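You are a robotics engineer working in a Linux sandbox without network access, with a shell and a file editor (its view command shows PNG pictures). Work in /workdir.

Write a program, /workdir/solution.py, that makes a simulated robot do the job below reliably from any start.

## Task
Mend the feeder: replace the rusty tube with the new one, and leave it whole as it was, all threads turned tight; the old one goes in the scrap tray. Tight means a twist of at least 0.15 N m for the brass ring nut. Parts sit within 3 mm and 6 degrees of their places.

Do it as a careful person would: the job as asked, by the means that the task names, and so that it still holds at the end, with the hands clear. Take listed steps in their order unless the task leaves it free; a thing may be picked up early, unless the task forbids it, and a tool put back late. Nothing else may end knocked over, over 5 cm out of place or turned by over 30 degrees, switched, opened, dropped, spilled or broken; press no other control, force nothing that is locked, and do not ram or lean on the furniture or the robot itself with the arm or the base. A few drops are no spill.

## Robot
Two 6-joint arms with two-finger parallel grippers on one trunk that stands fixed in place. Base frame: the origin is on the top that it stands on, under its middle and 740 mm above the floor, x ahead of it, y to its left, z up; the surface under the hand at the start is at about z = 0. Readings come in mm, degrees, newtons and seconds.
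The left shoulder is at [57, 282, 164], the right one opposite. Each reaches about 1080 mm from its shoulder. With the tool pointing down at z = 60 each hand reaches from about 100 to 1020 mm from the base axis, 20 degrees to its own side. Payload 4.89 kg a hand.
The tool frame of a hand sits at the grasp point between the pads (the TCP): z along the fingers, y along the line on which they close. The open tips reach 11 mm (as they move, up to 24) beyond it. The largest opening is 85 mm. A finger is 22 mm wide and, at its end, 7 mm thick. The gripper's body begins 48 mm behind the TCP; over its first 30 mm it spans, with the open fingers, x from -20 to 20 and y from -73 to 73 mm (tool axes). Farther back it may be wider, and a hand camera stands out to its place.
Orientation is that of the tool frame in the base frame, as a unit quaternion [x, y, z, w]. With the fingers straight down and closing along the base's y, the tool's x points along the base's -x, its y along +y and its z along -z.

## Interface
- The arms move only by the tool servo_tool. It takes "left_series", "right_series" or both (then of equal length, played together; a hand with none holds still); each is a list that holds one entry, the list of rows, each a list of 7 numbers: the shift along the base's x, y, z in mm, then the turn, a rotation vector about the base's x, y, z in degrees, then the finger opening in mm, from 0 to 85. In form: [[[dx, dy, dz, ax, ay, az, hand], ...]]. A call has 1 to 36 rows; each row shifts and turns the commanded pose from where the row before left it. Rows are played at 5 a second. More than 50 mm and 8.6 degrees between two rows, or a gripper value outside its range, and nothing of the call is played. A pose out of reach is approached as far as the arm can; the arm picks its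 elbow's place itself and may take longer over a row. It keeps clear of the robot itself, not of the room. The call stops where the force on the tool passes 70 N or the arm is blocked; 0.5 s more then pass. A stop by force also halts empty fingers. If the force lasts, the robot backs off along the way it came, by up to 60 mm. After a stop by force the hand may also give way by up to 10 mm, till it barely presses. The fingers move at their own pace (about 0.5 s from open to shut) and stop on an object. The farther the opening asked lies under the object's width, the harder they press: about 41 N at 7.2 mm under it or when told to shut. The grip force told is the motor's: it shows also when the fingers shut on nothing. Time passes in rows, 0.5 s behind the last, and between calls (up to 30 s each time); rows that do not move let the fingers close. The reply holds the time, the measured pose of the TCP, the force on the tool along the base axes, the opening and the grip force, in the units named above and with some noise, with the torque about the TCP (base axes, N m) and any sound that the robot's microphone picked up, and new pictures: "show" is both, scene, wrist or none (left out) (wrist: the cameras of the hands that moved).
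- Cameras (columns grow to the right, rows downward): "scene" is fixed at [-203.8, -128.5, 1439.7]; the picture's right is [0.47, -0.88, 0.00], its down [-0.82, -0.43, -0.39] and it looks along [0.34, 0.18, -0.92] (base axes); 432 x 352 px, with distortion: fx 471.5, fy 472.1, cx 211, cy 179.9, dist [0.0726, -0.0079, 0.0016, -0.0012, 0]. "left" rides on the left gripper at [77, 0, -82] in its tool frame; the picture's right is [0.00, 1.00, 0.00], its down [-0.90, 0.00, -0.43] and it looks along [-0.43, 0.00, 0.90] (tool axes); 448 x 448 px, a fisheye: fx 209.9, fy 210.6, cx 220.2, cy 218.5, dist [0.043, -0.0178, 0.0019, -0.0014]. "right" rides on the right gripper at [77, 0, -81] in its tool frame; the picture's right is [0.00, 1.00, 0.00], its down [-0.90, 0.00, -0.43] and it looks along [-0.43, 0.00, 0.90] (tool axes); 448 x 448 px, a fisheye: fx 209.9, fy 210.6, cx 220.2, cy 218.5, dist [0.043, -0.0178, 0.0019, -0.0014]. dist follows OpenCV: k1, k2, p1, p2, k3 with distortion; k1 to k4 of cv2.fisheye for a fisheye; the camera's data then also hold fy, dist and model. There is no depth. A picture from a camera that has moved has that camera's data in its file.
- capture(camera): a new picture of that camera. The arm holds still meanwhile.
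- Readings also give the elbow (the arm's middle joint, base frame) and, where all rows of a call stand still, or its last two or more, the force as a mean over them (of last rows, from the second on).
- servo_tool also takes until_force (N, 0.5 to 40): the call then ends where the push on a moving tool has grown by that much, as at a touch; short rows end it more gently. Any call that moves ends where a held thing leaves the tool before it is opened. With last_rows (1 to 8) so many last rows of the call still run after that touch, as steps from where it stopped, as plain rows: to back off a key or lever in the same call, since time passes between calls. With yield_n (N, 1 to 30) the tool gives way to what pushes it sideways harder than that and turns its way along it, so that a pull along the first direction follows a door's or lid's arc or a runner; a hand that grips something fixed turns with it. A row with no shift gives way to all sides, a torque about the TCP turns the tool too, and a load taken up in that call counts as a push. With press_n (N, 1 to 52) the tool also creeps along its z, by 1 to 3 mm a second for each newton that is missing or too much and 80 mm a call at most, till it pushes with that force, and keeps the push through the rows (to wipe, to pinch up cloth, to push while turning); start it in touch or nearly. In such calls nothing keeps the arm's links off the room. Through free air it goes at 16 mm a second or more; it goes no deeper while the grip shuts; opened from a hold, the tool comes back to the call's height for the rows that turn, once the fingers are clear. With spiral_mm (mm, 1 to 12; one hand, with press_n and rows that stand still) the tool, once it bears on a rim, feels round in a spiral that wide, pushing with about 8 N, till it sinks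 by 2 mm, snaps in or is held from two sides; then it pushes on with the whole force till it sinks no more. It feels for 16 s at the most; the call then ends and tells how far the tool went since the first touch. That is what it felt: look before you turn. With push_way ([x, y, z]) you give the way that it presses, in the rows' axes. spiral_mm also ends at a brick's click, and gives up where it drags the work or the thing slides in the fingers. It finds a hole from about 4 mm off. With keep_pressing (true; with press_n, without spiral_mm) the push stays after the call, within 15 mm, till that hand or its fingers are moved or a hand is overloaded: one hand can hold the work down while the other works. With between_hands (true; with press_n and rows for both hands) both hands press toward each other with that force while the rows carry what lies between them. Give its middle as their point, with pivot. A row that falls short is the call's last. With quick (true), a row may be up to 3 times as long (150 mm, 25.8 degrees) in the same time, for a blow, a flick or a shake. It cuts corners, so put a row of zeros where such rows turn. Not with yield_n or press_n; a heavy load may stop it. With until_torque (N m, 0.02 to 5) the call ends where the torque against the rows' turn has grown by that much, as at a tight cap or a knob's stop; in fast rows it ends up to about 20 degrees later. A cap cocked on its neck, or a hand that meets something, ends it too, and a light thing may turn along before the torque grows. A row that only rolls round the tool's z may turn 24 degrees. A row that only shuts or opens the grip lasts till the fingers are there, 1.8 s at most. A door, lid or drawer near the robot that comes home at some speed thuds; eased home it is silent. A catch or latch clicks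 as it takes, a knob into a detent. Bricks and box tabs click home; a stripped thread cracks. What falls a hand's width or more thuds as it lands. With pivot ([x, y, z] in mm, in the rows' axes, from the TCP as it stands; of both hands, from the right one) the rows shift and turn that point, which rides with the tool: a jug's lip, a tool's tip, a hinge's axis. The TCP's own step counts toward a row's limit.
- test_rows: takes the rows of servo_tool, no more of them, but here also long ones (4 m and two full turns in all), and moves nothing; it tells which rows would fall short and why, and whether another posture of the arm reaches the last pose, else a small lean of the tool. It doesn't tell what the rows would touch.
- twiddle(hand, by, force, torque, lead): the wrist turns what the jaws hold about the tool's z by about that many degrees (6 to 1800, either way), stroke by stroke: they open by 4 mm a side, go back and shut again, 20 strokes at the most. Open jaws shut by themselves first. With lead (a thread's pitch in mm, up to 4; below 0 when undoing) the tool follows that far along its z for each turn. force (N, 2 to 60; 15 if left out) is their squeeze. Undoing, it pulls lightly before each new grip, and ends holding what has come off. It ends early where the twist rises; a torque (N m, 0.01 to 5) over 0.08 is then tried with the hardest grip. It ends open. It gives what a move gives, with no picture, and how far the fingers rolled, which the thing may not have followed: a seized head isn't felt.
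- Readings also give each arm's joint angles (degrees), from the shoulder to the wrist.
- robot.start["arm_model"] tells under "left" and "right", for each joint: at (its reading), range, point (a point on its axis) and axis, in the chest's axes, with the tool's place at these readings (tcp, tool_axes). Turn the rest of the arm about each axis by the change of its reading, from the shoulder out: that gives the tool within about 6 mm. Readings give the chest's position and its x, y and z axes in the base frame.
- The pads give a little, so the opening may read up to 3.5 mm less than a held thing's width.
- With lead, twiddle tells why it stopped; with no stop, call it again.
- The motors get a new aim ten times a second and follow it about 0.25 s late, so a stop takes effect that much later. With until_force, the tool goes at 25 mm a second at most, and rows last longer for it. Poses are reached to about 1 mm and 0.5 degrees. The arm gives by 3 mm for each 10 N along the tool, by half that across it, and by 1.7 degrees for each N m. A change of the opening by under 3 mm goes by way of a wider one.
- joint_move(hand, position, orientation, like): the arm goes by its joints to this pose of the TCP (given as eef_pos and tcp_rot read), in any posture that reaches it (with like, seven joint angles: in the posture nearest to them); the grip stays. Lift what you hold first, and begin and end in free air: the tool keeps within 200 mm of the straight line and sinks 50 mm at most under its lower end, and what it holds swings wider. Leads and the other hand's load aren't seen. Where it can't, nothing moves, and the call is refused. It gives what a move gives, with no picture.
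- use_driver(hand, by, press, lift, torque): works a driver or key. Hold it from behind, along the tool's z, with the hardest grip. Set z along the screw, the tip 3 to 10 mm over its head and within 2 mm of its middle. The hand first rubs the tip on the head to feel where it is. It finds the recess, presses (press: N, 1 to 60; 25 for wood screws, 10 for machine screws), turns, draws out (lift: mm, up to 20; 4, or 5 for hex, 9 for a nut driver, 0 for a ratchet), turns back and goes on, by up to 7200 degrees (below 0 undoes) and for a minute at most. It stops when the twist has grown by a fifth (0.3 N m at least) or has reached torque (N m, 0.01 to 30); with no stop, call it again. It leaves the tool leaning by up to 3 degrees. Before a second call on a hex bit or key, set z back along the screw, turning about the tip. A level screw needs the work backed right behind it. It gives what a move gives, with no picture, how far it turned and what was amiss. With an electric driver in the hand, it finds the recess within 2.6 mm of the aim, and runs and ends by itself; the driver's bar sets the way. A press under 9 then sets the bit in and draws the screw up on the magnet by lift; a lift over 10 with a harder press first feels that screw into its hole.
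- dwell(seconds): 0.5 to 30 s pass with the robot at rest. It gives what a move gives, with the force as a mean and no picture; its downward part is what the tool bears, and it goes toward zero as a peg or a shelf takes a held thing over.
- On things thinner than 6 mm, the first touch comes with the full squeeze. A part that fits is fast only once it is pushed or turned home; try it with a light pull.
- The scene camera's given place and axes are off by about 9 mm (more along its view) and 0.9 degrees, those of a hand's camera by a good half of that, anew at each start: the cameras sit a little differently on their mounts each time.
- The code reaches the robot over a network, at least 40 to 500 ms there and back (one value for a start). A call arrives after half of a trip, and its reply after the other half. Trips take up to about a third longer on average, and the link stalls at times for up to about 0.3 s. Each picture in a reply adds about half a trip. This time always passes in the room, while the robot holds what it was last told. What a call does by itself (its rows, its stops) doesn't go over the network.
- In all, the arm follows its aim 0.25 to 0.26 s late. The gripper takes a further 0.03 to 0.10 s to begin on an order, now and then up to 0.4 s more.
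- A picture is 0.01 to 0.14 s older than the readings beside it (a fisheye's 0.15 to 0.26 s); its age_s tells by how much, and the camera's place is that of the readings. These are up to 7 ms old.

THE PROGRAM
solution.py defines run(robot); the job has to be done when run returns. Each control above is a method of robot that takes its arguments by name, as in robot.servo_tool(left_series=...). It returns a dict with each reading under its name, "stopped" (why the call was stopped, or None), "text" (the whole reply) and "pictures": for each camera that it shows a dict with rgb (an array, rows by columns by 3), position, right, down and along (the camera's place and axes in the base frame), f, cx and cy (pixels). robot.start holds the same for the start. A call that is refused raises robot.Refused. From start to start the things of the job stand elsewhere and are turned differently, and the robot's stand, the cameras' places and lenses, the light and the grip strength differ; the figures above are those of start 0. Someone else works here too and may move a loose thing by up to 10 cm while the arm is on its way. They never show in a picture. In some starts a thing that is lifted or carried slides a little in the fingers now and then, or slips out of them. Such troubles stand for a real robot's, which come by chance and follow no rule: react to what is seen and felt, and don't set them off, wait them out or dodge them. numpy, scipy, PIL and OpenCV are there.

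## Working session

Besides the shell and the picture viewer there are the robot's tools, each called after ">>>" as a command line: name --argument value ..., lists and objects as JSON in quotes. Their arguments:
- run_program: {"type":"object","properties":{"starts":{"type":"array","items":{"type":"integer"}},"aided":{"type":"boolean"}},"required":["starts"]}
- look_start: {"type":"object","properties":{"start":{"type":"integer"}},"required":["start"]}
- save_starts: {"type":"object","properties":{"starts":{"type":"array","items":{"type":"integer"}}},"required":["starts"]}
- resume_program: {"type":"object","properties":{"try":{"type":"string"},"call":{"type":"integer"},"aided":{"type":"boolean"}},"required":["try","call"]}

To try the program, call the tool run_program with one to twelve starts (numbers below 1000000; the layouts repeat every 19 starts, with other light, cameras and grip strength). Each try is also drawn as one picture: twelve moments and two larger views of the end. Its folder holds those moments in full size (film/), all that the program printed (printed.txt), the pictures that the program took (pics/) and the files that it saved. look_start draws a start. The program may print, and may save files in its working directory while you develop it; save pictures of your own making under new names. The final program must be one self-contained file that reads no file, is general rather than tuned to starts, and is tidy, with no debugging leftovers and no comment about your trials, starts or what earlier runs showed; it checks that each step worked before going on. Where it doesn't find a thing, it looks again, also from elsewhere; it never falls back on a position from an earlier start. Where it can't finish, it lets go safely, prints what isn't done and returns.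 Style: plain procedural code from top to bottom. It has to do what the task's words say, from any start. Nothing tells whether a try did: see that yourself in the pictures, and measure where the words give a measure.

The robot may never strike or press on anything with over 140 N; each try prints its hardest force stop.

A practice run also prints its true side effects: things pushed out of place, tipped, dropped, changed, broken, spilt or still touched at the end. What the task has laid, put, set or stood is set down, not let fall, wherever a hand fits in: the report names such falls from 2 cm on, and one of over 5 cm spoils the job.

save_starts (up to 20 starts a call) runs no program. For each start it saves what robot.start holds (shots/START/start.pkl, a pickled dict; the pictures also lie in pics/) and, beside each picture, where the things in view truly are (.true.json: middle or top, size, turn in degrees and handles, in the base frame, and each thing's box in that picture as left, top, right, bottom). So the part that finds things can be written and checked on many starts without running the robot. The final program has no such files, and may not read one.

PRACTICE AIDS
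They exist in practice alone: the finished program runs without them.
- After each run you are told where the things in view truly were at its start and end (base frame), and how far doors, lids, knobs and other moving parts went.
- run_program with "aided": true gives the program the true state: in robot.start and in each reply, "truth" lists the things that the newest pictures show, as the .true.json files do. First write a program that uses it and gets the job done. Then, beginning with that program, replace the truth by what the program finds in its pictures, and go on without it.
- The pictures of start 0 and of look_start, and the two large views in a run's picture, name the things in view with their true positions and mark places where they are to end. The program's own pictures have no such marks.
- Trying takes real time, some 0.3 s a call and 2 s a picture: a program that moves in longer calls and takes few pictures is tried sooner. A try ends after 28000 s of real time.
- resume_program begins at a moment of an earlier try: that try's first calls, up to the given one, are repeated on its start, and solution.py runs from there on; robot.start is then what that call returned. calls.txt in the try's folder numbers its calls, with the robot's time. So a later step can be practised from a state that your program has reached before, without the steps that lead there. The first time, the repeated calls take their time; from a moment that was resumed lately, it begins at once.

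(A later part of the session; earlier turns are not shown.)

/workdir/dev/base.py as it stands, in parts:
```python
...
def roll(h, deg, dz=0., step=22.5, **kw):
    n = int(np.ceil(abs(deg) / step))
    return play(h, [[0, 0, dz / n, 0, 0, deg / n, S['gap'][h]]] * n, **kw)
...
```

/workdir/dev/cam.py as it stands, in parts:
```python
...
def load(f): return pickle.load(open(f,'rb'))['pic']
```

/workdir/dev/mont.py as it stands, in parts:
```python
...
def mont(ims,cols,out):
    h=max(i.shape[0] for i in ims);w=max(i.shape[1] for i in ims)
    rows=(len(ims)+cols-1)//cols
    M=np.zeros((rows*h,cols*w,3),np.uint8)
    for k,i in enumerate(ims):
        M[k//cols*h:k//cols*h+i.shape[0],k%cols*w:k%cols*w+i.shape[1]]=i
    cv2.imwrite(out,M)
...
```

View /workdir/dev/m.png

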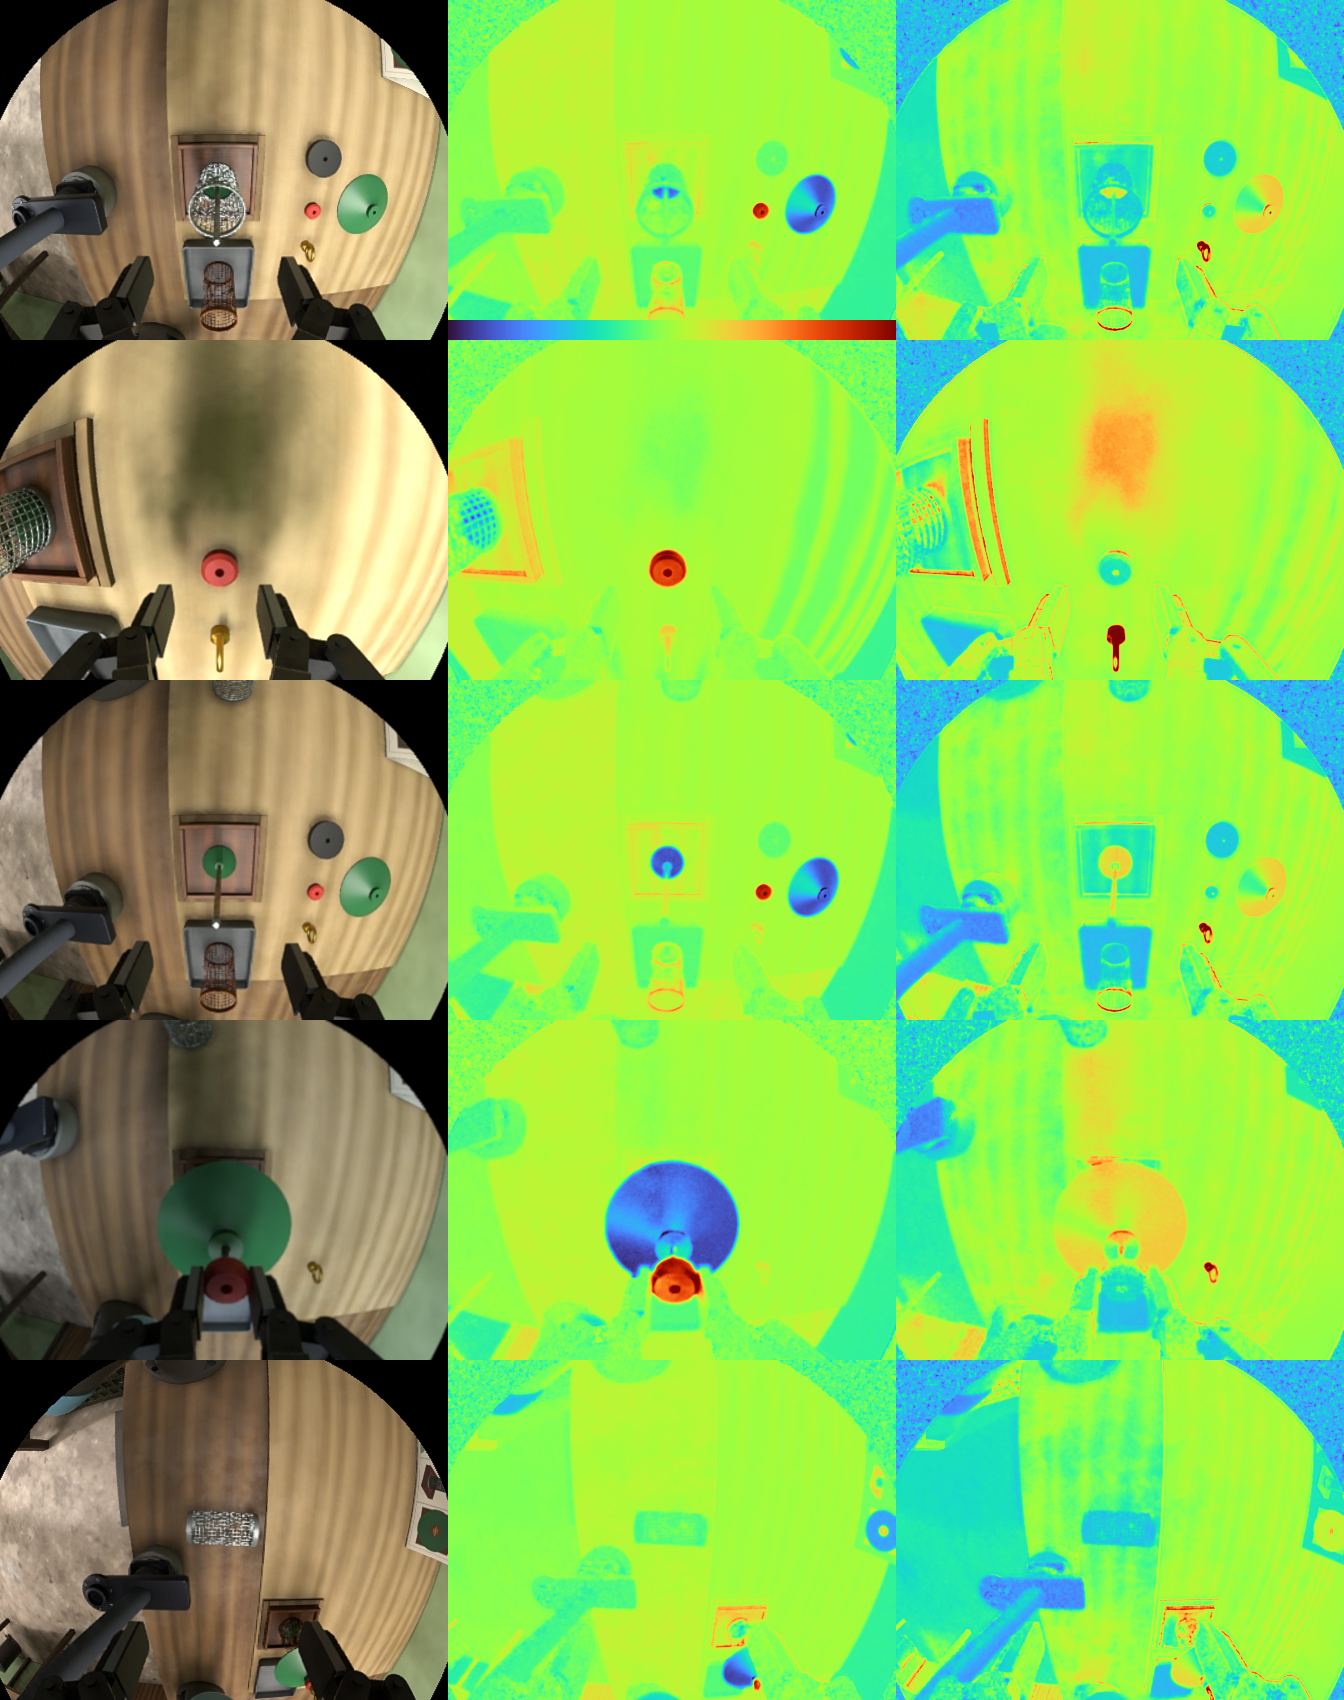

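```bash
cd /workdir/dev; cat > vis.py <<'E'
import cv2
import numpy as np
from scipy.optimize import least_squares
from scipy.spatial.transform import Rotation

S = {'mount': np.zeros(6)}
BOARD = 12.0
UP = np.array([0.0, 0.0, 1.0])


def turn(axis, degrees):
    return Rotation.from_euler(axis, degrees, degrees=True)


def circle(radius, z, n=32):
    t = np.linspace(0, 2 * np.pi, n, endpoint=False)
    return np.stack([radius * np.cos(t), radius * np.sin(t), np.full(n, float(z))], -1)


def lathe(*profile):
    return np.vstack([circle(radius, z) for radius, z in profile])


def strips(*loops):
    """Convex pieces that make up a closed band through these loops of points."""
    return [np.vstack([loop[[i - 1, i]] for loop in loops]) for i in range(len(loops[0]))]


RING = [turn('x', 90).apply(circle(15 + r, z, 16)) + 27 * UP for r, z, _ in circle(3, 0, 8)]
SHAPE = {
    'nut': [lathe((9, 0), (9, 9))] + strips(*RING),
    'cap': [lathe((14, 0), (14, 10), (12, 12))],
    'roof': [lathe((60, 0), (60, 2), (13, 25)), lathe((13, 25), (13, 34))],
    'collar': [lathe((26, 0), (29, 7), (29, 19))],
    'new tube': strips(circle(28, 0, 16), circle(28, 114, 16)),
    'cone': [lathe((26, 0), (5, 14))],
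    'tray': [np.array([[x, y, z] for x in (-74, 74) for y in (-59, 59) for z in (0, 30)], float)],
}
SHAPE['old tube'] = SHAPE['new tube']
COLOUR = {'nut': 'brass', 'cap': 'red', 'roof': 'green', 'collar': 'grey', 'new tube': 'grey', 'old tube': 'rust', 'cone': 'green', 'tray': 'grey'}


def ramp(value, low, high):
    return np.clip((value - low) / (high - low), 0, 1).astype(np.float32)


def colours(rgb):
    light = np.log(cv2.GaussianBlur(rgb.astype(np.float32), (0, 0), 0.6) + 6)
    ratios = light[..., :2] - light[..., 1:]
    if 'wood' not in S:
        S['wood'] = np.median(ratios[60:260, 150:300], axis=(0, 1))
    red, yellow = np.moveaxis(ratios - S['wood'], -1, 0)
    lit = ramp(light.max(-1), np.log(24), np.log(36))
    green = ramp(-red, 0.25, 0.5)
    return {'green': green * lit, 'red': ramp(red - yellow, 0.4, 0.9) * lit, 'brass': ramp(yellow, 0.15, 0.55) * ramp(red, -0.15, 0) * lit,
            'grey': ramp(-red - yellow, 0.08, 0.3) * (1 - green) * lit, 'rust': ramp(red, 0.05, 0.35) * lit, 'light': light}


def camera(view, mount=None):
    mount = S['mount'] if mount is None else mount
    axes = np.array([view['right'], view['down'], view['along']], float)
    return view['position'] + mount[:3] @ axes, Rotation.from_rotvec(mount[3:], degrees=True).as_matrix() @ axes


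def project(view, points, mount=None):
    origin, axes = camera(view, mount)
    p = (points - origin) @ axes.T
    r = np.hypot(p[..., 0], p[..., 1]) + 1e-9
    t = np.arctan2(r, p[..., 2])
    scale = t * np.polyval([*view['dist'][3::-1], 1], t * t) / r
    return p[..., :2] * scale[..., None] * [view['f'], view['fy']] + [view['cx'], view['cy']]


def on_plane(view, pixel, z):
    origin, axes = camera(view)
    q = (pixel - np.array([view['cx'], view['cy']])) / [view['f'], view['fy']]
    r = t = np.hypot(*q) + 1e-9
    for _ in range(6):
        t = r / np.polyval([*view['dist'][3::-1], 1], t * t)
    ray = np.array([*(q / r * np.sin(t)), np.cos(t)]) @ axes
    return origin + ray * (z - origin[2]) / min(ray[2], -0.05)


def sample(image, pixels):
    pixels = pixels.astype(np.float32)
    return cv2.remap(image, pixels[..., 0], pixels[..., 1], cv2.INTER_LINEAR)


def peak(values):
    """Where a table is highest, between its cells, counted from its middle."""
    index = np.array(np.unravel_index(values.argmax(), values.shape))
    place = index - (np.array(values.shape) - 1) / 2
    for k, step in enumerate(np.eye(values.ndim, dtype=int)):
        if 0 < index[k] < values.shape[k] - 1:
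            a, b, c = (values[tuple(index + i * step)] for i in (-1, 0, 1))
            place[k] += 0.5 * (a - c) / (a - 2 * b + c - 1e-9)
    return place


def match(view, name, place, attitude, reach):
    """Slide the part's outline over its colour by up to reach mm; give the contrast and the place."""
    pieces = [project(view, piece @ attitude.as_matrix().T + place) for piece in SHAPE[name]]
    corner = np.floor(np.vstack(pieces).min(0)).astype(int) - 8
    size = np.ceil(np.vstack(pieces).max(0)).astype(int) + 9 - corner
    fine = np.zeros(size[::-1] * 3, np.uint8)
    for piece in pieces:
        cv2.fillConvexPoly(fine, cv2.convexHull(np.round(((piece - corner) * 3 + 1) * 8).astype(np.int32)), 255, shift=3)
    inside = cv2.resize(fine, tuple(size), interpolation=cv2.INTER_AREA).astype(np.float32) / 255
    around = cv2.GaussianBlur(inside, (0, 0), 3) * (1 - inside)
    middle = place + attitude.apply(np.vstack(SHAPE[name]).mean(0))
    span = int(reach * view['f'] / np.linalg.norm(middle - view['position'])) + 2
    shift = np.float32([[1, 0, span - corner[0]], [0, 1, span - corner[1]]])
    patch = cv2.warpAffine(view[COLOUR[name]], shift, tuple(size + 2 * span))
    contrast = cv2.matchTemplate(patch, inside / inside.sum() - around / around.sum(), cv2.TM_CCORR)
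    moved = on_plane(view, project(view, middle) + peak(contrast)[::-1], middle[2])
    return float(contrast.max()), place + moved - middle, attitude


def refine(view, name, place, attitude, reach=15):
    for span in (reach, 3, 1):
        best = match(view, name, place, attitude, span)
        place = best[1]
    return best


def rim_edges(view, centre):
    """Points on the roof's rim, the pixels where the picture shows them and the outline's normals."""
    rim = circle(60, 140, 90)
    pixels = project(view, rim + [*centre, 0])
    normals = (np.roll(pixels, -1, 0) - np.roll(pixels, 1, 0))[:, ::-1] * [1, -1]
    normals /= np.linalg.norm(normals, axis=1, keepdims=True)
    normals *= np.sign(np.sum(normals * (pixels - pixels.mean(0))))
    across = pixels[:, None] + np.arange(-7, 7.1, 0.5)[:, None] * normals[:, None]
    rgb = view['rgb'].astype(np.float32)
    excess = sample(cv2.GaussianBlur(rgb[..., 1] * np.exp(S['wood'][0]) - rgb[..., 0], (0, 0), 0.8), across)
    green = sample(view['green'], across)
    fall = -np.gradient(excess, axis=1)
    good = (green[:, :3].mean(1) > 0.7) & (green[:, -3:].mean(1) < 0.2) & (sample(view['red'], across).max(1) < 0.5) & (sample(view['brass'], across).max(1) < 0.5)
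    found = pixels + np.array([peak(row) * 0.5 for row in fall]) * normals
    return rim[good], found[good], normals[good]


def calibrate(views, centre):
    """Fit the camera's seat on the hand and the feeder's axis to the roof's rim as these views show it."""
    guess = np.array([*S['mount'], *centre, 0.0])
    for _ in range(3):
        edges = [rim_edges(view, guess[6:8]) for view in views]

        def misfit(x):
            errors = [np.sum((project(view, rim + [*x[6:8], 0], x[:6]) - found) * normals, 1) + x[8]
                      for view, (rim, found, normals) in zip(views, edges)]
            return np.concatenate(errors + [x[:3] / 8, x[3:6] / 1.0, x[8:] * 2])
        fit = least_squares(misfit, guess, loss='soft_l1', f_scale=0.4)
        guess = fit.x
        S['mount'] = guess[:6]
    S['dbg'] = (guess[8], np.median(np.abs(fit.fun)), [len(e[0]) for e in edges])
    return guess[6:8]
E
cat > t1.py <<'E'
from vis import *
import pickle,glob,time,sys
np.set_printoptions(precision=2,suppress=True,linewidth=200)
def V(f):
    D=pickle.load(open(f,'rb')); v=dict(D['pic']); v.update(colours(v['rgb'])); v['truth']={t['name']:t for t in D['truth']}; v['r']=D['r']; return v
def cal(d,show=False):
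    S.pop('wood',None); S['mount']=np.zeros(6)
    vs=[V(f) for f in sorted(glob.glob(d+'/s[0-4].pkl'))]
    t=np.array(vs[0]['truth']['feeder roof']['centre'][:2])
    sc,p,_=refine(vs[0],'roof',np.array([*(t+[20,-15]),138]),turn('z',0),40)
    t0=time.time(); c=calibrate(vs,p[:2])
    if show: print(d[-8:],'%.2f'%sc,p[:2]-t,'->',c-t,'mount',S['mount'],np.round(S['dbg'][:2],2),S['dbg'][2],'%.1fs'%(time.time()-t0))
    return c,vs
if __name__=='__main__':
  for d in sorted(glob.glob('../runs/010_*'))+sorted(glob.glob('../runs/007_*')): cal(d,True)
E
python t1.py
```

```text
_start20 0.80 [-3.64 -3.27] -> [-0.85 -1.17] mount [ 1.22  1.46 -9.   -0.43 -0.62  0.07] [-0.04  0.14] [84, 90, 87, 87] 0.1s
_start21 0.77 [-3.28  0.94] -> [-0.7  -0.17] mount [ 4.09 -3.79  2.31  0.69  0.18  0.18] [-0.01  0.1 ] [80, 90, 87, 87] 0.1s
_start22 0.82 [5.75 3.45] -> [ 0.87 -0.51] mount [-3.68  2.83 -6.77  0.19 -0.22  0.24] [-0.11  0.19] [84, 90, 87, 87] 0.1s
_start23 0.78 [ 5.17 -0.83] -> [ 0.33 -1.22] mount [-0.55 -0.56 -2.77  0.05  0.37  0.29] [0.06 0.13] [79, 90, 86, 87] 0.1s
_start25 0.74 [1.47 2.24] -> [-1.04 -0.68] mount [-1.4   0.53  4.28  0.26  0.21  0.2 ] [0.04 0.13] [84, 90, 86, 86] 0.1s
_start27 0.79 [ 1.57 -7.26] -> [-0.83 -0.9 ] mount [-3.79 -6.73 -5.51  0.33 -0.32 -0.28] [-0.02  0.16] [84, 90, 86, 87] 0.1s
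_start29 0.55 [-6.14  0.01] -> [-0.91 -0.89] mount [-4.72 -3.16 12.62  0.26 -0.96 -0.4 ] [0.03 0.15] [84, 90, 86, 86] 0.1s
_start30 0.67 [ 1.57 -2.66] -> [0.3  1.02] mount [-1.43 -1.19  8.5   0.2   0.1   0.05] [-0.12  0.14] [73, 90, 87, 87] 0.1s
_start32 0.82 [5.42 4.51] -> [ 0.51 -0.2 ] mount [-0.63  6.03 -9.02 -0.15  0.05  0.03] [-0.07  0.13] [81, 90, 87, 87] 0.1s
_start34 0.79 [ 3.11 -5.19] -> [ 1.54 -0.07] mount [-0.05 -7.11 -0.79  0.42  0.23  0.  ] [-0.07  0.14] [84, 90, 87, 87] 0.1s
_start36 0.82 [1.19 1.48] -> [-1.43  0.09] mount [ 2.87  1.72 -6.04 -0.1   0.42  0.5 ] [-0.07  0.09] [84, 90, 87, 86] 0.1s
_start49 0.71 [-1.28  5.65] -> [ 0.33 -0.42] mount [-2.79 -1.14  6.19  1.   -0.5   0.25] [0.01 0.1 ] [71, 90, 87, 86] 0.1s
7_start0 0.75 [-3.64  2.88] -> [-0.96  0.48] mount [ 3.28  3.11  2.49 -0.14  0.06 -0.01] [0.15 0.15] [82, 89, 87, 75, 86] 0.1s
_start14 0.81 [-4.32 -3.1 ] -> [-1.05  0.36] mount [ 2.07 -1.05 -7.56 -0.24 -0.48 -0.06] [0.03 0.12] [83, 82, 87, 75, 85] 0.1s
7_start5 0.79 [ 0.37 -4.22] -> [-0.92  0.69] mount [ 2.5  -2.8  -5.26 -0.4   0.2   0.87] [0.18 0.14] [83, 88, 87, 75, 87] 0.1s
7_start9 0.66 [-1.71 -0.43] -> [-1.32  1.01] mount [-4.39 -0.02  4.96  0.18 -0.5   0.07] [-0.02  0.17] [71, 88, 87, 76, 87] 0.1s
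```

```bash
cd /workdir; for s in 0 14 5 9; do echo == $s; grep -E "poke|^(cap|roof|collar|tube|new|0|1|2) t" runs/007_start$s/printed.txt | cut -c1-120 | awk '{print}' | grep -vE "poke (4|3)" | head -32; done
```

```text
== 0
0 t25 p 225.7 19.9 226.2 e -0.5 0.2 -2.3 F 0 0.2 -3.8 T 0.05 0.03 -0.01 g 5.9 39 J7 139.3 
1 t32 p 227 21.3 228.2 e 0.8 1.6 -0.8 F 0.4 -0.4 -3.8 T -0.04 0.1 0 g 5.7 40 J7 139.1 
2 t39 p 225.7 19.4 228.6 e -0.5 -0.3 -0.9 F -0.3 -0.1 -3.5 T 0.09 -0.01 0 g 5.9 40 J7 139.6 
cap t122 p 225 19.9 196.6 e 0.6 0.1 -0.4 F 1.3 0.1 0.1 T 0 0.02 -0.03 g 26.3 40 J7 -40.3 
roof t141 p 224.7 20 187.7 e -0 0.2 -0.3 F 0.2 0.9 0.7 T 0.02 0.02 -0.01 g 25.0 41 J7 -40.3 
collar t161 p 225.2 19.8 158.9 e -0.2 0.1 -0.6 F 0 0.9 0.2 T -0.02 0.01 -0.01 g 57.7 40 J7 -40.3 
tube t180 p 224.9 20.7 147.1 e -0.1 0.7 -0.9 F -0.7 -0.7 0.5 T 0.01 -0.02 0.06 g 54.2 40 J7 -40.4 
new t209 p 158.4 192.7 137.7 e 0.3 0.2 0.7 F -0.5 0.3 2.9 T 0 0.01 0 g 56.0 40 J7 -56.2 
roof poke 2 t291 p 226.6 19.4 227.1 e -0.8 -0.1 0 F 0 0.2 0 T 0.01 0.01 0 g 24.9 41 J7 -40.5 stopped in row 1
roof poke 1 t300 p 225.5 20.7 187.1 e -0.5 0.3 0 F 0.2 0.5 1.3 T 0 0.01 -0.01 g 24.9 40 J7 -40.5 stopped in row 3
cap poke 2 t335 p 227.9 19.5 216.5 e -0 0.8 0 F -1.1 -0.5 1 T 0.02 -0.02 0 g 26.2 41 J7 -40.6 stopped in row 5
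cap poke 1 t340 p 226.6 19.3 197.2 e -0.4 0.2 0 F -1.4 1 0 T 0 0.01 -0.02 g 26.2 41 J7 -40.5 stopped in row 1
nut poke 2 t372 p 228 19.9 233.9 e -0.4 0.2 0 F -1.1 -0.3 0.3 T 0.03 -0.02 0.02 g 5.9 40 J7 -40.7 stopped in row 4
nut poke 1 t378 p 227.6 20.5 233.4 e 0.3 0.4 0 F -0.2 0.2 -1.2 T 0.01 0.03 -0.04 g 5.9 40 J7 -40.7 stopped in row 4
nut poke 0 t385 p 224.9 20 230.9 e -1.7 0.1 0 F -1 -0.6 0.9 T 0.06 0 0 g 5.9 40 J7 -40.4 stopped in row 6
== 14
0 t29 p 224.2 19.7 227.5 e -0.1 0.3 -1 F 0.4 0.3 -3.8 T 0 -0.04 -0.02 g 5.9 36 J7 139.7 
1 t36 p 224.8 19.4 227.5 e 0.5 0 -1.5 F -0.2 0.1 -4.4 T 0 0 0.03 g 6.1 37 J7 139.8 
2 t43 p 224.1 19.9 229 e -0.2 0.5 -0.5 F 0.2 -0.6 -4.4 T 0.02 -0.01 0.01 g 6.1 36 J7 139.8 
cap t147 p 224.9 20.3 198.2 e -0.5 0.2 1.2 F -1.5 -0.5 -0.5 T -0.02 -0.01 0 g 26.5 37 J7 -40.7 
roof t173 p 225.3 19.5 187.5 e 0 0 -0.5 F 0.5 0 0.2 T 0.02 -0.01 0.02 g 24.7 37 J7 -40.7 
collar t197 p 225.1 20.2 159.1 e 0.1 -0.4 -0.4 F -0.1 0.7 -0.2 T -0.05 0 0.01 g 58.0 36 J7 -40.7 
tube t219 p 225.3 19.8 148.3 e 0.3 -0.2 0.3 F -0.3 0.2 0.3 T 0 0.01 -0.03 g 54.5 36 J7 -40.7 
new t249 p 296.2 137 137.1 e 0.3 0.4 0.1 F -0.8 -0.1 -0.2 T 0.02 0.03 -0.03 g 56.1 37 J7 -61.4 
cap poke 2 t390 p 226.9 19.4 198.6 e 0.2 0.3 0 F -1.5 0 -0.7 T -0.03 0.01 -0.01 g 26.4 37 J7 -40.8 stopped in row 1
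nut poke 2 t422 p 226.4 19.6 232.3 e -0.5 0.2 0 F -0.7 -0.6 1.3 T -0.03 0.02 -0.01 g 6.0 36 J7 -40.8 stopped in row 5
nut poke 1 t428 p 225.4 20.6 232.2 e -0.3 -0 0 F -0.7 -1.9 -0.3 T -0.08 0 -0.01 g 6.0 36 J7 -40.7 stopped in row 4
nut poke 0 t437 p 224.9 20.9 232.3 e -0.1 0.2 0 F -0.5 -1.4 0.9 T -0.01 -0.02 0.04 g 6.0 35 J7 -40.7 stopped in row 5
nut poke -1 t443 p 224.4 19.5 232.2 e 0.3 0.2 0 F 0.1 -1.3 -0.4 T 0.03 -0.04 0 g 6.0 35 J7 -40.4 stopped in row 5
nut poke -2 t452 p 224.2 19.7 232.4 e 1.5 0.4 0 F 1.2 -1.4 0.2 T 0 -0.06 0.01 g 6.0 35 J7 -40.4 stopped in row 5
== 5
0 t23 p 224.3 69.4 227 e -0.7 -0.6 -1.5 F 0.3 -0.9 -3.8 T -0.01 -0.01 -0.02 g 6.0 38 J7 134.7 
1 t30 p 225.2 69 228 e 0.2 -1 -1 F -1.3 0.4 -4.6 T 0.02 0.03 0.02 g 6.1 37 J7 134.5 
2 t36 p 224.4 69.1 228.1 e -0.6 -0.9 -1.4 F 0.6 -0.3 -4.2 T 0.01 0.01 0.01 g 5.9 37 J7 134.6 
cap t124 p 224.9 70.3 196.8 e -0.1 0.3 -0.2 F -0.4 -0.4 1.2 T -0.01 -0.01 -0.01 g 26.6 38 J7 -45.7 
roof t142 p 224.8 70.2 186.7 e -0.2 -0.6 -1.3 F 0.9 0.4 0.1 T 0.03 -0.03 0 g 24.7 38 J7 -45.7 
collar t162 p 225.1 69.6 158.6 e -0.9 -1.5 -0.9 F 0.3 -0.6 0 T -0.02 -0.01 0.02 g 58.3 38 J7 -45.7 
tube t180 p 224.7 69.6 149.4 e -0.3 -0.4 1.4 F -1 0.3 3.3 T 0 -0.01 -0.03 g 55.0 37 J7 -45.7 
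new t207 p 242.1 335.2 173.3 e -2.1 0.4 36.3 F 0.5 -0.7 -0.1 T 0.01 -0.03 -0.01 g 0.0 30 J7 -107.3 
roof poke 2 t291 p 227.3 69.4 183.6 e -0.4 -0.1 -0.4 F -1.3 1 -1.3 T 0.02 0 -0.05 g 24.6 38 J7 -45.9 
cap poke 2 t324 p 226.4 69.6 213.4 e -0.6 -0.7 0 F -1.3 0.1 0.2 T 0 0.04 -0.01 g 26.3 38 J7 -45.9 stopped in row 7
cap poke 1 t334 p 225.2 70 193.5 e -0.5 0 0.5 F 0 0.8 0.2 T 0 -0.06 0.01 g 26.3 38 J7 -45.8 
nut poke 2 t369 p 226.6 68.1 234.2 e -0.9 -1.1 0 F -0.4 -0.6 1.4 T 0.03 0.01 -0.01 g 5.9 37 J7 -45.7 stopped in row 4
nut poke 1 t376 p 226.2 70.1 231.1 e -1.3 0 0 F -2.2 -0.2 0.1 T 0.04 0.03 -0.01 g 5.9 37 J7 -45.9 stopped in row 5
== 9
0 t30 p 276 -129.5 227.1 e 0.3 0.6 -1.4 F 0 -0.3 -3.6 T 0.01 0.03 0.02 g 5.9 40 J7 145.4 
1 t37 p 276.3 -129.6 227.7 e 0.6 0.5 -1.3 F 0.5 -0.6 -2.9 T 0.03 0.03 -0.02 g 6.0 40 J7 145.3 
2 t45 p 275.6 -129.8 228.7 e -0.1 0.3 -0.8 F -0.3 -0.4 -3 T 0.02 0 -0.03 g 6.0 40 J7 145.3 
cap t149 p 274.8 -129.9 197.9 e -0.3 0.4 0.9 F -0.4 0.3 0.5 T 0.01 0.01 0.01 g 27.3 40 J7 -34.3 
roof t172 p 275.3 -130.1 189 e 0.3 -0.1 1 F -0.9 -0.1 0.6 T 0.04 0.03 -0.02 g 24.7 40 J7 -34.3 
collar t197 p 274.9 -129.7 160.5 e -0.1 0.3 1 F 0.3 1 2.8 T 0 0.04 -0.03 g 58.1 41 J7 -34.4 
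tube t222 p 275.1 -129.7 147.9 e -0.6 0.2 -0.1 F -0.3 0.5 -0.5 T -0.01 0.02 0.01 g 54.1 41 J7 -34.4 
new t262 p 230.7 110.8 226.8 e -1 -0.7 89.8 F 0.5 0.5 0.2 T -0.02 0.05 -0.02 g 0.1 30 J7 -51.1 
collar poke 2 t348 p 276.7 -129.5 244.9 e -0.2 -0.5 89.4 F 0.9 0.5 -0.2 T 0.01 -0.02 0.02 g 0.0 33 J7 -34.5 
collar poke 1 t360 p 276.1 -130.1 244.3 e 0.5 -0.3 88.8 F -0.3 0 0.3 T 0 -0.02 -0.03 g 0.0 33 J7 -34.4 
collar poke 0 t376 p 275.3 -130.3 244.7 e -0.3 -1.3 89.2 F 0.3 0 -0.4 T 0.01 -0.01 0.01 g 0.0 32 J7 -34.4 
collar poke -1 t391 p 274.2 -129.7 245.2 e -0.1 -0.8 89.7 F -0.7 -0.1 0.7 T 0 0 0 g 0.0 33 J7 -34.3 
collar poke -2 t402 p 272.4 -129.8 244.9 e -0.6 -0.4 89.4 F -1.1 0.5 0.1 T -0.01 0 0.01 g 0.0 33 J7 -34.2 
roof poke 2 t475 p 277.3 -130.2 272.5 e -0.4 0 88.5 F -0.6 -0.5 -0.1 T -0.02 0 -0.02 g 0.0 33 J7 -34.5 
roof poke 1 t485 p 275.9 -130.4 273.7 e -0.1 0 89.7 F 0.6 0.4 0 T 0.03 0 0.01 g 0.0 33 J7 -34.4 
roof poke 0 t502 p 276 -130.3 272.9 e -0.1 -0.3 88.9 F 0.6 -0.7 0.5 T 0.01 0.01 0.01 g 0.0 33 J7 -34.4 
roof poke -1 t512 p 273.7 -130.1 273.9 e -0.3 0.3 89.9 F -0.2 -0.2 0.6 T 0 0.01 0.01 g 0.0 33 J7 -34.2 
roof poke -2 t523 p 273.2 -130.5 274.1 e -0.2 -0.1 90.1 F 0.7 0.4 1.1 T 0.03 0 -0.02 g 0.0 33 J7 -34.2 
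cap poke 2 t569 p 276.6 -130.1 282.1 e -0.4 -0.1 89.1 F -1.2 0.3 -0.7 T -0.01 -0.01 -0.01 g 0.0 32 J7 -34.5 
cap poke 1 t578 p 275.4 -130.3 282.2 e -0.4 -1.2 89.2 F 0.2 0.3 -1.2 T -0.02 -0.02 0 g 0.0 33 J7 -34.4 
cap poke 0 t588 p 274.9 -129.9 282.6 e -0.7 -0.3 89.6 F 0.3 0.3 -0.4 T 0.04 -0.04 -0.03 g 0.0 34 J7 -34.3 
cap poke -1 t598 p 274.8 -129.3 282.6 e -0.4 -0.3 89.6 F -0.6 0.6 -0.3 T -0.01 0.01 0 g 0.0 33 J7 -34.4 
cap poke -2 t605 p 272.6 -130.8 283 e 0 -0.9 90 F 0 0.6 0 T -0.04 0.01 -0.03 g 0.0 33 J7 -34.1 
nut poke 2 t652 p 276.6 -130.3 308.6 e -0.7 0.5 88.6 F 0.3 -0.3 -0.1 T -0.04 -0.01 -0.02 g 0.1 29 J7 -34.5 
nut poke 1 t657 p 275.9 -130.6 309.4 e -0.1 0 89.4 F -0.3 0.8 -0.1 T 0.01 0.01 0.01 g 0.1 29 J7 -34.4 
nut poke 0 t667 p 274.7 -130.9 309.1 e -0.2 -0.4 89.1 F 0.7 0.1 0.3 T -0.05 0.01 -0.03 g 0.1 29 J7 -34.3 
nut poke -1 t679 p 274.1 -130.5 308.2 e 0 -0.9 88.2 F 1.5 -0.5 -0.7 T -0.03 0.03 0 g 0.1 29 J7 -34.2 
nut poke -2 t685 p 273.1 -130.8 309 e -0.2 0.1 89 F -0.4 0.7 -0.2 T 0.04 0.02 -0.02 g 0.1 30 J7 -34.1 
```

```bash
cd /workdir/dev; cat > t2.py <<'E'
from t1 import *
import matplotlib; 
E
python -c "import matplotlib" ; cat > t2.py <<'E'
from t1 import *
for d in ['../runs/007_start0','../runs/007_start14','../runs/007_start5','../runs/010_start34','../runs/010_start36','../runs/010_start30']:
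    c,vs=cal(d,True); t=np.array(vs[0]['truth']['feeder roof']['centre'][:2])
    for f in sorted(glob.glob(d+'/s[0-4].pkl'))+glob.glob(d+'/n0.pkl')+glob.glob(d+'/cap0.pkl')+glob.glob(d+'/roof0.pkl'):
        v=V(f); rim,found,n=rim_edges(v,c)
        fit=least_squares(lambda x: np.sum((project(v,rim+x)-found)*n,1),[*c,0],loss='soft_l1',f_scale=.3)
        R=Rotation.from_quat(v['r']['left_tcp_rot']); p=np.array(v['r']['left_eef_pos'])
        print('   ',f[-9:-4],fit.x-[*t,0],'res %.2f'%np.median(np.abs(fit.fun)),'cam in tool',R.inv().apply(v['position']-p),'along',R.inv().apply(v['along'])*100,'age',v['age_s'], 'tilt',np.degrees(R.apply([0,0,1])[:2]))
E
python t2.py
```

```text
7_start0 0.75 [-3.64  2.88] -> [-0.96  0.48] mount [ 3.28  3.11  2.49 -0.14  0.06 -0.01] [0.15 0.15] [82, 89, 87, 75, 86] 0.1s
    t0/s0 [-0.53  1.07  1.14] res 0.11 cam in tool [ 77.85  -0.68 -82.57] along [-43.13   0.14  90.22] age 0.237 tilt [0.08 0.24]
    t0/s1 [-1.17  0.67  0.68] res 0.13 cam in tool [ 77.6   -0.55 -82.6 ] along [-43.08  -0.16  90.25] age 0.218 tilt [0.16 0.  ]
    t0/s2 [-1.04  0.35  0.7 ] res 0.11 cam in tool [ 76.2    0.91 -82.4 ] along [-42.97  -0.03  90.3 ] age 0.229 tilt [0. 0.]
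    t0/s3 [-1.11  0.3   0.39] res 0.18 cam in tool [ 77.8    0.55 -82.4 ] along [-43.07  -0.03  90.25] age 0.226 tilt [ 0.   -0.11]
    t0/s4 [-0.78  0.85  1.03] res 0.15 cam in tool [ 77.7   -0.71 -82.4 ] along [-43.07   0.13  90.24] age 0.227 tilt [0. 0.]
    t0/n0 [0.02 0.35 0.88] res 0.11 cam in tool [ 77.8   -0.29 -82.6 ] along [-43.09   0.    90.24] age 0.237 tilt [-0.16 -0.  ]
    /cap0 [-0.05  0.05  1.08] res 0.17 cam in tool [ 77.49  -0.7  -82.51] along [-43.06   0.11  90.25] age 0.21 tilt [-0.08 -0.08]
    roof0 [-0.42  0.18  1.09] res 0.14 cam in tool [ 77.49  -1.   -82.41] along [-43.02   0.12  90.27] age 0.22 tilt [-0.08 -0.08]
_start14 0.81 [-4.32 -3.1 ] -> [-1.05  0.36] mount [ 2.07 -1.05 -7.56 -0.24 -0.48 -0.06] [0.03 0.12] [83, 82, 87, 75, 85] 0.1s
    14/s0 [-0.98  0.54  0.18] res 0.11 cam in tool [ 77.45  -0.49 -82.93] along [-43.09   0.08  90.24] age 0.191 tilt [ 0.08 -0.24]
    14/s1 [-1.15  0.45  0.13] res 0.10 cam in tool [ 77.8   -0.27 -82.5 ] along [-43.19  -0.23  90.2 ] age 0.168 tilt [0.16 0.  ]
    14/s2 [-1.04  0.31  0.21] res 0.08 cam in tool [ 76.6    0.81 -82.5 ] along [-42.93   0.04  90.32] age 0.189 tilt [0. 0.]
    14/s3 [-0.99  0.43 -0.31] res 0.10 cam in tool [ 77.63   0.65 -82.46] along [-42.82  -0.14  90.37] age 0.188 tilt [ 0.11 -0.11]
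    14/s4 [-1.04  0.45  0.57] res 0.13 cam in tool [ 77.58  -0.63 -82.61] along [-43.22  -0.09  90.18] age 0.194 tilt [-0.24 -0.08]
    14/n0 [-1.85  0.8   0.16] res 0.12 cam in tool [ 77.77  -0.13 -82.62] along [-43.08  -0.28  90.24] age 0.178 tilt [-0.32 -0.16]
    /cap0 [-1.84  0.8   0.62] res 0.12 cam in tool [ 77.57  -0.14 -82.52] along [-43.08  -0.17  90.24] age 0.185 tilt [-0.16 -0.16]
    roof0 [-1.93  0.82  0.51] res 0.14 cam in tool [ 77.68  -0.43 -82.41] along [-43.21  -0.3   90.18] age 0.179 tilt [-0.08 -0.08]
7_start5 0.79 [ 0.37 -4.22] -> [-0.92  0.69] mount [ 2.5  -2.8  -5.26 -0.4   0.2   0.87] [0.18 0.14] [83, 88, 87, 75, 87] 0.1s
    t5/s0 [-0.33  1.21  1.18] res 0.11 cam in tool [ 77.8   -0.63 -82.9 ] along [-43.14   0.08  90.22] age 0.257 tilt [-0.16  0.  ]
    t5/s1 [-1.19  1.02  1.06] res 0.14 cam in tool [ 77.7   -1.13 -82.6 ] along [-43.19   0.18  90.19] age 0.233 tilt [-0.16  0.  ]
    t5/s2 [-0.93  0.39  0.87] res 0.10 cam in tool [ 75.8   1.  -82.9] along [-42.85  -0.12  90.35] age 0.252 tilt [0. 0.]
    t5/s3 [-1.12  0.69  0.51] res 0.14 cam in tool [ 77.9    1.15 -82.7 ] along [-43.03  -0.14  90.27] age 0.245 tilt [ 0.   -0.11]
    t5/s4 [-0.79  0.96  1.02] res 0.13 cam in tool [ 77.88  -0.7  -82.71] along [-43.11  -0.11  90.23] age 0.255 tilt [ 0.08 -0.08]
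    t5/n0 [-1.01  1.04  1.18] res 0.09 cam in tool [ 77.85  -0.93 -82.57] along [-43.29   0.15  90.15] age 0.236 tilt [-0.24  0.24]
    /cap0 [-0.93  0.85  1.34] res 0.12 cam in tool [ 77.5   -0.52 -82.7 ] along [-43.1   -0.03  90.23] age 0.228 tilt [0. 0.]
    roof0 [-0.75  0.56  1.42] res 0.12 cam in tool [ 77.7   -0.62 -82.8 ] along [-43.14   0.    90.21] age 0.232 tilt [0. 0.]
_start34 0.79 [ 3.11 -5.19] -> [ 1.54 -0.07] mount [-0.05 -7.11 -0.79  0.42  0.23  0.  ] [-0.07  0.14] [84, 90, 87, 87] 0.1s
    34/s0 [ 1.15 -0.68 -0.97] res 0.12 cam in tool [ 76.92   0.84 -82.49] along [-43.1    0.12  90.24] age 0.231 tilt [0.24 0.08]
    34/s1 [ 1.72 -0.17 -0.17] res 0.08 cam in tool [ 77.8    0.18 -83.2 ] along [-42.91   0.09  90.32] age 0.228 tilt [0.   0.11]
    34/s2 [ 1.51  0.13 -0.34] res 0.13 cam in tool [ 76.81  -1.47 -82.49] along [-43.05  -0.12  90.26] age 0.202 tilt [ 0.24 -0.08]
    34/s4 [ 1.47 -0.22 -0.33] res 0.16 cam in tool [ 76.65   1.18 -82.73] along [-42.98   0.06  90.28] age 0.234 tilt [-0.08 -0.24]
_start36 0.82 [1.19 1.48] -> [-1.43  0.09] mount [ 2.87  1.72 -6.04 -0.1   0.42  0.5 ] [-0.07  0.09] [84, 90, 87, 86] 0.1s
    36/s0 [-1.78 -0.34 -0.9 ] res 0.10 cam in tool [ 76.93  -0.91 -82.38] along [-43.24  -0.18  90.17] age 0.19 tilt [0.   0.16]
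    36/s1 [-1.46  0.   -0.21] res 0.10 cam in tool [ 75.87  -0.28 -82.45] along [-43.25   0.02  90.16] age 0.22 tilt [0.11 0.23]
    36/s2 [-1.42  0.24 -0.23] res 0.11 cam in tool [ 76.98   0.83 -82.31] along [-43.07   0.21  90.24] age 0.211 tilt [-0.08  0.08]
    36/s4 [-1.47 -0.   -0.42] res 0.09 cam in tool [ 76.95  -1.13 -82.43] along [-42.9   -0.21  90.33] age 0.191 tilt [-0.08 -0.24]
_start30 0.67 [ 1.57 -2.66] -> [0.3  1.02] mount [-1.43 -1.19  8.5   0.2   0.1   0.05] [-0.12  0.14] [73, 90, 87, 87] 0.1s
    30/s0 [ 0.05 -0.29 -1.29] res 0.11 cam in tool [ 78.08   0.56 -82.61] along [-43.14   0.13  90.22] age 0.227 tilt [-0.24 -0.08]
    30/s1 [ 0.3   1.02 -0.84] res 0.10 cam in tool [ 77.07  -0.68 -82.35] along [-42.97  -0.19  90.29] age 0.243 tilt [ 0.11 -0.11]
    30/s2 [ 0.28  1.28 -0.46] res 0.10 cam in tool [ 76.05  -0.28 -82.62] along [-43.    -0.06  90.27] age 0.239 tilt [-0.08  0.24]
    30/s4 [ 0.23  0.81 -0.46] res 0.16 cam in tool [ 78.2   0.4 -82.9] along [-42.99   0.    90.29] age 0.219 tilt [0. 0.]Traceback (most recent call last):
  File "<string>", line 1, in <module>
    import matplotlib
ModuleNotFoundError: No module named 'matplotlib'
```

```bash
cd /workdir/dev; head -c 1500 ../runs/010_start30/calls.txt; cat ../runs/010_start30/pics/*left.json | head -30; python - <<'E'
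import re
s=open('t1.py').read()
s=s.replace("v['r']=D['r']; return v","""v['r']=D['r']
    axes=np.array([v['right'],v['down'],v['along']]); tcp=np.array(D['r']['left_eef_pos'])
    S.setdefault('lever',axes@(v['position']-tcp)); v['position']=tcp+S['lever']@axes
    return v""").replace("S.pop('wood',None);","S.pop('wood',None); S.pop('lever',None);")
open('t1.py','w').write(s)
E
python t1.py
```

```text
1 2.1 s servo_tool
2 5.6 s servo_tool
3 5.9 s capture
4 9.5 s servo_tool
5 9.8 s capture
6 11.4 s servo_tool
7 14.6 s servo_tool
8 15.7 s servo_tool
9 16.0 s capture
10 18.6 s servo_tool
11 19.6 s servo_tool
12 20.0 s capture
13 21.4 s servo_tool
14 23.8 s servo_tool
15 24.1 s capture
16 25.9 s servo_tool
17 26.3 s capture
{"position": [484.6, -5.6, 451.3], "right": [-0.0007, 1.0, -0.0008], "down": [0.9025, 0.001, 0.4307], "along": [0.4307, -0.0003, -0.9025], "f": 209.9, "cx": 220.2, "cy": 218.5, "fy": 210.6, "dist": [0.043, -0.0178, 0.0019, -0.0014], "model": "fisheye", "age_s": 0.242}{"position": [330.2, 176.0, 481.0], "right": [1.0, 0.0027, -0.0034], "down": [0.0039, -0.9016, 0.4327], "along": [-0.0019, -0.4327, -0.9016], "f": 209.9, "cx": 220.2, "cy": 218.5, "fy": 210.6, "dist": [0.043, -0.0178, 0.0019, -0.0014], "model": "fisheye", "age_s": 0.227}{"position": [353.0, -130.0, 417.0], "right": [0.0004, -1.0, 0.0007], "down": [-0.9038, -0.0001, 0.4279], "along": [-0.4279, -0.0008, -0.9038], "f": 209.9, "cx": 220.2, "cy": 218.5, "fy": 210.6, "dist": [0.043, -0.0178, 0.0019, -0.0014], "model": "fisheye", "age_s": 0.243}{"position": [275.2, -205.9, 337.7], "right": [-1.0, -0.0006, 0.0005], "down": [-0.0004, 0.9009, 0.4338], "along": [-0.0007, 0.4338, -0.9009], "f": 209.9, "cx": 220.2, "cy": 218.5, "fy": 210.6, "dist": [0.043, -0.0178, 0.0019, -0.0014], "model": "fisheye",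 "age_s": 0.239}{"position": [275.2, -52.0, 337.4], "right": [1.0, 0.0002, -0.0001], "down": [0.0002, -0.9029, 0.4299], "along": [-0.0, -0.4299, -0.9029], "f": 209.9, "cx": 220.2, "cy": 218.5, "fy": 210.6, "dist": [0.043, -0.0178, 0.0019, -0.0014], "model": "fisheye", "age_s": 0.219}{"position": [123.3, 161.3, 383.4], "right": [1.0, 0.0004, 0.0002], "down": [0.0003, -0.9027, 0.4304], "along": [0.0003, -0.4304, -0.9027], "f": 209.9, "cx": 220.2, "cy": 218.5, "fy": 210.6, "dist": [0.043, -0.0178, 0.0019, -0.0014], "model": "fisheye", "age_s": 0.222}{"position": [126.3, 162.0, 270.5], "right": [1.0, 0.0003, 0.0], "down": [0.0002, -0.9029, 0.43], "along": [0.0002, -0.43, -0.9029], "f": 209.9, "cx": 220.2, "cy": 218.5, "fy": 210.6, "dist": [0.043, -0.0178, 0.0019, -0.0014], "model": "fisheye", "age_s": 0.229}_start20 0.80 [-3.62 -3.29] -> [-0.17 -0.13] mount [ 2.32 -0.25 -9.62 -0.37 -0.58  0.19] [-0.    0.13] [84, 90, 87, 87] 0.1s
_start21 0.77 [-3.29  0.94] -> [-0.2  0.2] mount [ 4.45 -3.92  2.43  0.72  0.16  0.01] [-0.05  0.1 ] [80, 90, 87, 87] 0.1s
_start22 0.82 [5.75 3.45] -> [-0.05 -0.07] mount [-4.89  2.75 -6.98  0.09 -0.28  0.38] [-0.07  0.15] [84, 90, 87, 87] 0.1s
_start23 0.78 [ 5.16 -0.82] -> [-0.33 -0.15] mount [-1.71 -0.75 -3.03 -0.09  0.34  0.57] [0.01 0.13] [79, 90, 86, 87] 0.1s
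_start25 0.74 [1.46 2.25] -> [-0.21 -0.14] mount [-0.82  0.85  4.5   0.14  0.2   0.23] [-0.06  0.15] [84, 90, 86, 86] 0.1s
_start27 0.79 [ 1.58 -7.25] -> [-0.38  0.25] mount [-3.47 -7.42 -5.58  0.28 -0.31 -0.37] [-0.05  0.16] [84, 90, 86, 87] 0.1s
_start29 0.55 [-6.15  0.06] -> [-0.1   0.01] mount [-4.77 -3.92 12.54  0.28 -1.08 -0.55] [-0.01  0.16] [84, 90, 86, 86] 0.1s
_start30 0.67 [ 1.57 -2.66] -> [-0.01 -0.03] mount [-2.51 -0.8   8.97  0.29  0.    0.04] [-0.11  0.12] [73, 90, 87, 87] 0.1s
_start32 0.82 [5.42 4.51] -> [-0.14  0.14] mount [-1.08  6.13 -9.74 -0.19  0.07  0.  ] [-0.04  0.12] [81, 90, 87, 87] 0.1s
_start34 0.79 [ 3.11 -5.19] -> [0.14 0.05] mount [-1.03 -7.91 -0.64  0.65  0.29 -0.49] [-0.09  0.15] [84, 90, 87, 87] 0.1s
_start36 0.82 [1.21 1.48] -> [-0.24  0.02] mount [ 3.68  0.88 -5.79  0.02  0.37  0.55] [-0.1   0.13] [84, 90, 87, 86] 0.1s
_start49 0.71 [-1.27  5.65] -> [-0.31  0.22] mount [-2.43 -1.46  5.75  0.93 -0.3   0.53] [-0.01  0.1 ] [71, 90, 87, 86] 0.1s
7_start0 0.75 [-3.64  2.88] -> [-0.19 -0.12] mount [ 3.9   3.64  3.43 -0.14  0.06 -0.04] [0.06 0.14] [82, 89, 87, 75, 86] 0.1s
_start14 0.81 [-4.31 -3.1 ] -> [-0.29  0.01] mount [ 2.24 -0.82 -7.07 -0.27 -0.56  0.05] [0.03 0.11] [83, 83, 87, 75, 85] 0.1s
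7_start5 0.79 [ 0.38 -4.21] -> [-0.05 -0.25] mount [ 3.17 -3.34 -4.32 -0.15  0.23  0.76] [0.11 0.14] [83, 88, 87, 76, 87] 0.1s
7_start9 0.66 [-1.67 -0.41] -> [-0.33  0.17] mount [-3.7   1.13  5.04  0.12 -0.54  0.08] [0.02 0.17] [71, 89, 87, 75, 87] 0.1s
```

```bash
cd /workdir/dev; cat > t3.py <<'E'
from t1 import *
NAME={'nut':'brass ring nut','cap':'red rain cap','roof':'feeder roof','new tube':'new tube','old tube':'rusty tube'}
def tpos(v,name):
    if name=='collar': t=[t for n,t in v['truth'].items() if 'collar' in n]; t=t[0] if t else None
    else: t=v['truth'].get(NAME.get(name))
    return t
def show(v,name,place,att,out,scale=3):
    im=cv2.resize(v['rgb'][...,::-1].copy(),None,fx=scale,fy=scale,interpolation=cv2.INTER_CUBIC)
    m=np.zeros(im.shape[:2],np.uint8)
    for p in SHAPE[name]:
        uv=(project(v,att.apply(p)+place)+.5)*scale-.5; cv2.fillConvexPoly(m,cv2.convexHull(np.round(uv).astype(np.int32)),255)
    cs,_=cv2.findContours(m,cv2.RETR_LIST,cv2.CHAIN_APPROX_NONE)
    ys,xs=np.nonzero(m); c=(int(xs.mean()),int(ys.mean()))
    for k in cs:
        for q in k[::3,0]: im[q[1],q[0]]=(255,0,255)
    im=cv2.copyMakeBorder(im,200,200,200,200,0); out.append(im[c[1]+50:c[1]+350,c[0]+50:c[0]+350])
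if __name__=='__main__':
  from mont import mont
  out=[]
  for d in ['../runs/007_start0','../runs/007_start14','../runs/007_start5']:
    c,vs=cal(d,True)
    for f,name in [('survey','nut'),('survey','cap'),('survey','collar'),('survey','roof'),('survey','new tube'),('nut3','nut'),('nut4','nut'),('cap3','cap'),('cap4','cap'),('collar4','collar'),('roof4','roof'),('new0','new tube'),('new1','new tube'),('new3','new tube'),('tube_old3','old tube'),('bare','old tube'),('bare','cone'),('s2','tray'),('s1','nut'),('s3','nut'),('s4','nut')]:
        v=V(f'{d}/{f}.pkl'); t=tpos(v,name)
        if name=='cone': t=dict(v['truth']['feeder foot']); t['foot_top_z']=[24,0]
        if name=='tray': t=dict(v['truth']['scrap tray']); t['centre']=t['top']; t['foot_top_z']=[12,0]
        if t is None: continue
        p0=np.array([*t['centre'][:2],t['foot_top_z'][0]],float)
        best=max((refine(v,name,p0+[5,-4,0],turn('z',a)) for a in (range(66,115,6) if name in('nut','tray') else [0])),key=lambda b:b[0])
        print('  ',f,name,'%.2f'%best[0],(best[1]-p0)[:2],'%.0f'%best[2].as_rotvec(degrees=True)[2],t['yaw'] if name=='nut' else '')
        if '14' in d: show(v,name,best[1],best[2],out)
  mont(out,6,'m.png')
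E
python t3.py
```

```text
7_start0 0.75 [-3.64  2.88] -> [-0.19 -0.12] mount [ 3.9   3.64  3.43 -0.14  0.06 -0.04] [0.06 0.14] [82, 89, 87, 75, 86] 0.1s
   survey nut 0.50 [ 0.34 -0.44] 102 90.0
   survey cap 0.49 [-0.17  0.37] 0 
   survey collar 0.87 [0.24 0.47] 0 
   survey roof 0.93 [1.57 0.74] 0 
   survey new tube 0.69 [-1.23  0.32] 0 
   nut3 nut 0.81 [ 0.03 -1.18] 90 90.0
   nut4 nut 0.83 [ 0.08 -0.29] 90 90.0
   cap3 cap 0.80 [-0.66 -0.53] 0 
   cap4 cap 0.81 [-0.4  -0.81] 0 
   collar4 collar 0.90 [-0.31 -1.27] 0 
   roof4 roof 0.92 [0.71 0.05] 0 
   new0 new tube 0.52 [-0.66 -0.57] 0 
   new1 new tube 0.41 [-0.31 -1.5 ] 0 
   new3 new tube 0.46 [-0.3  -1.86] 0 
   tube_old3 old tube 0.19 [-0.17 -1.02] 0 
   bare old tube 0.20 [-0.14 -2.3 ] 0 
   bare cone 0.81 [ 0.06 -1.47] 0 Traceback (most recent call last):
  File "/workdir/dev/t3.py", line 25, in <module>
    if name=='tray': t=dict(v['truth']['scrap tray']); t['centre']=t['top']; t['foot_top_z']=[12,0]
                                                                   ~^^^^^^^
KeyError: 'top'
```

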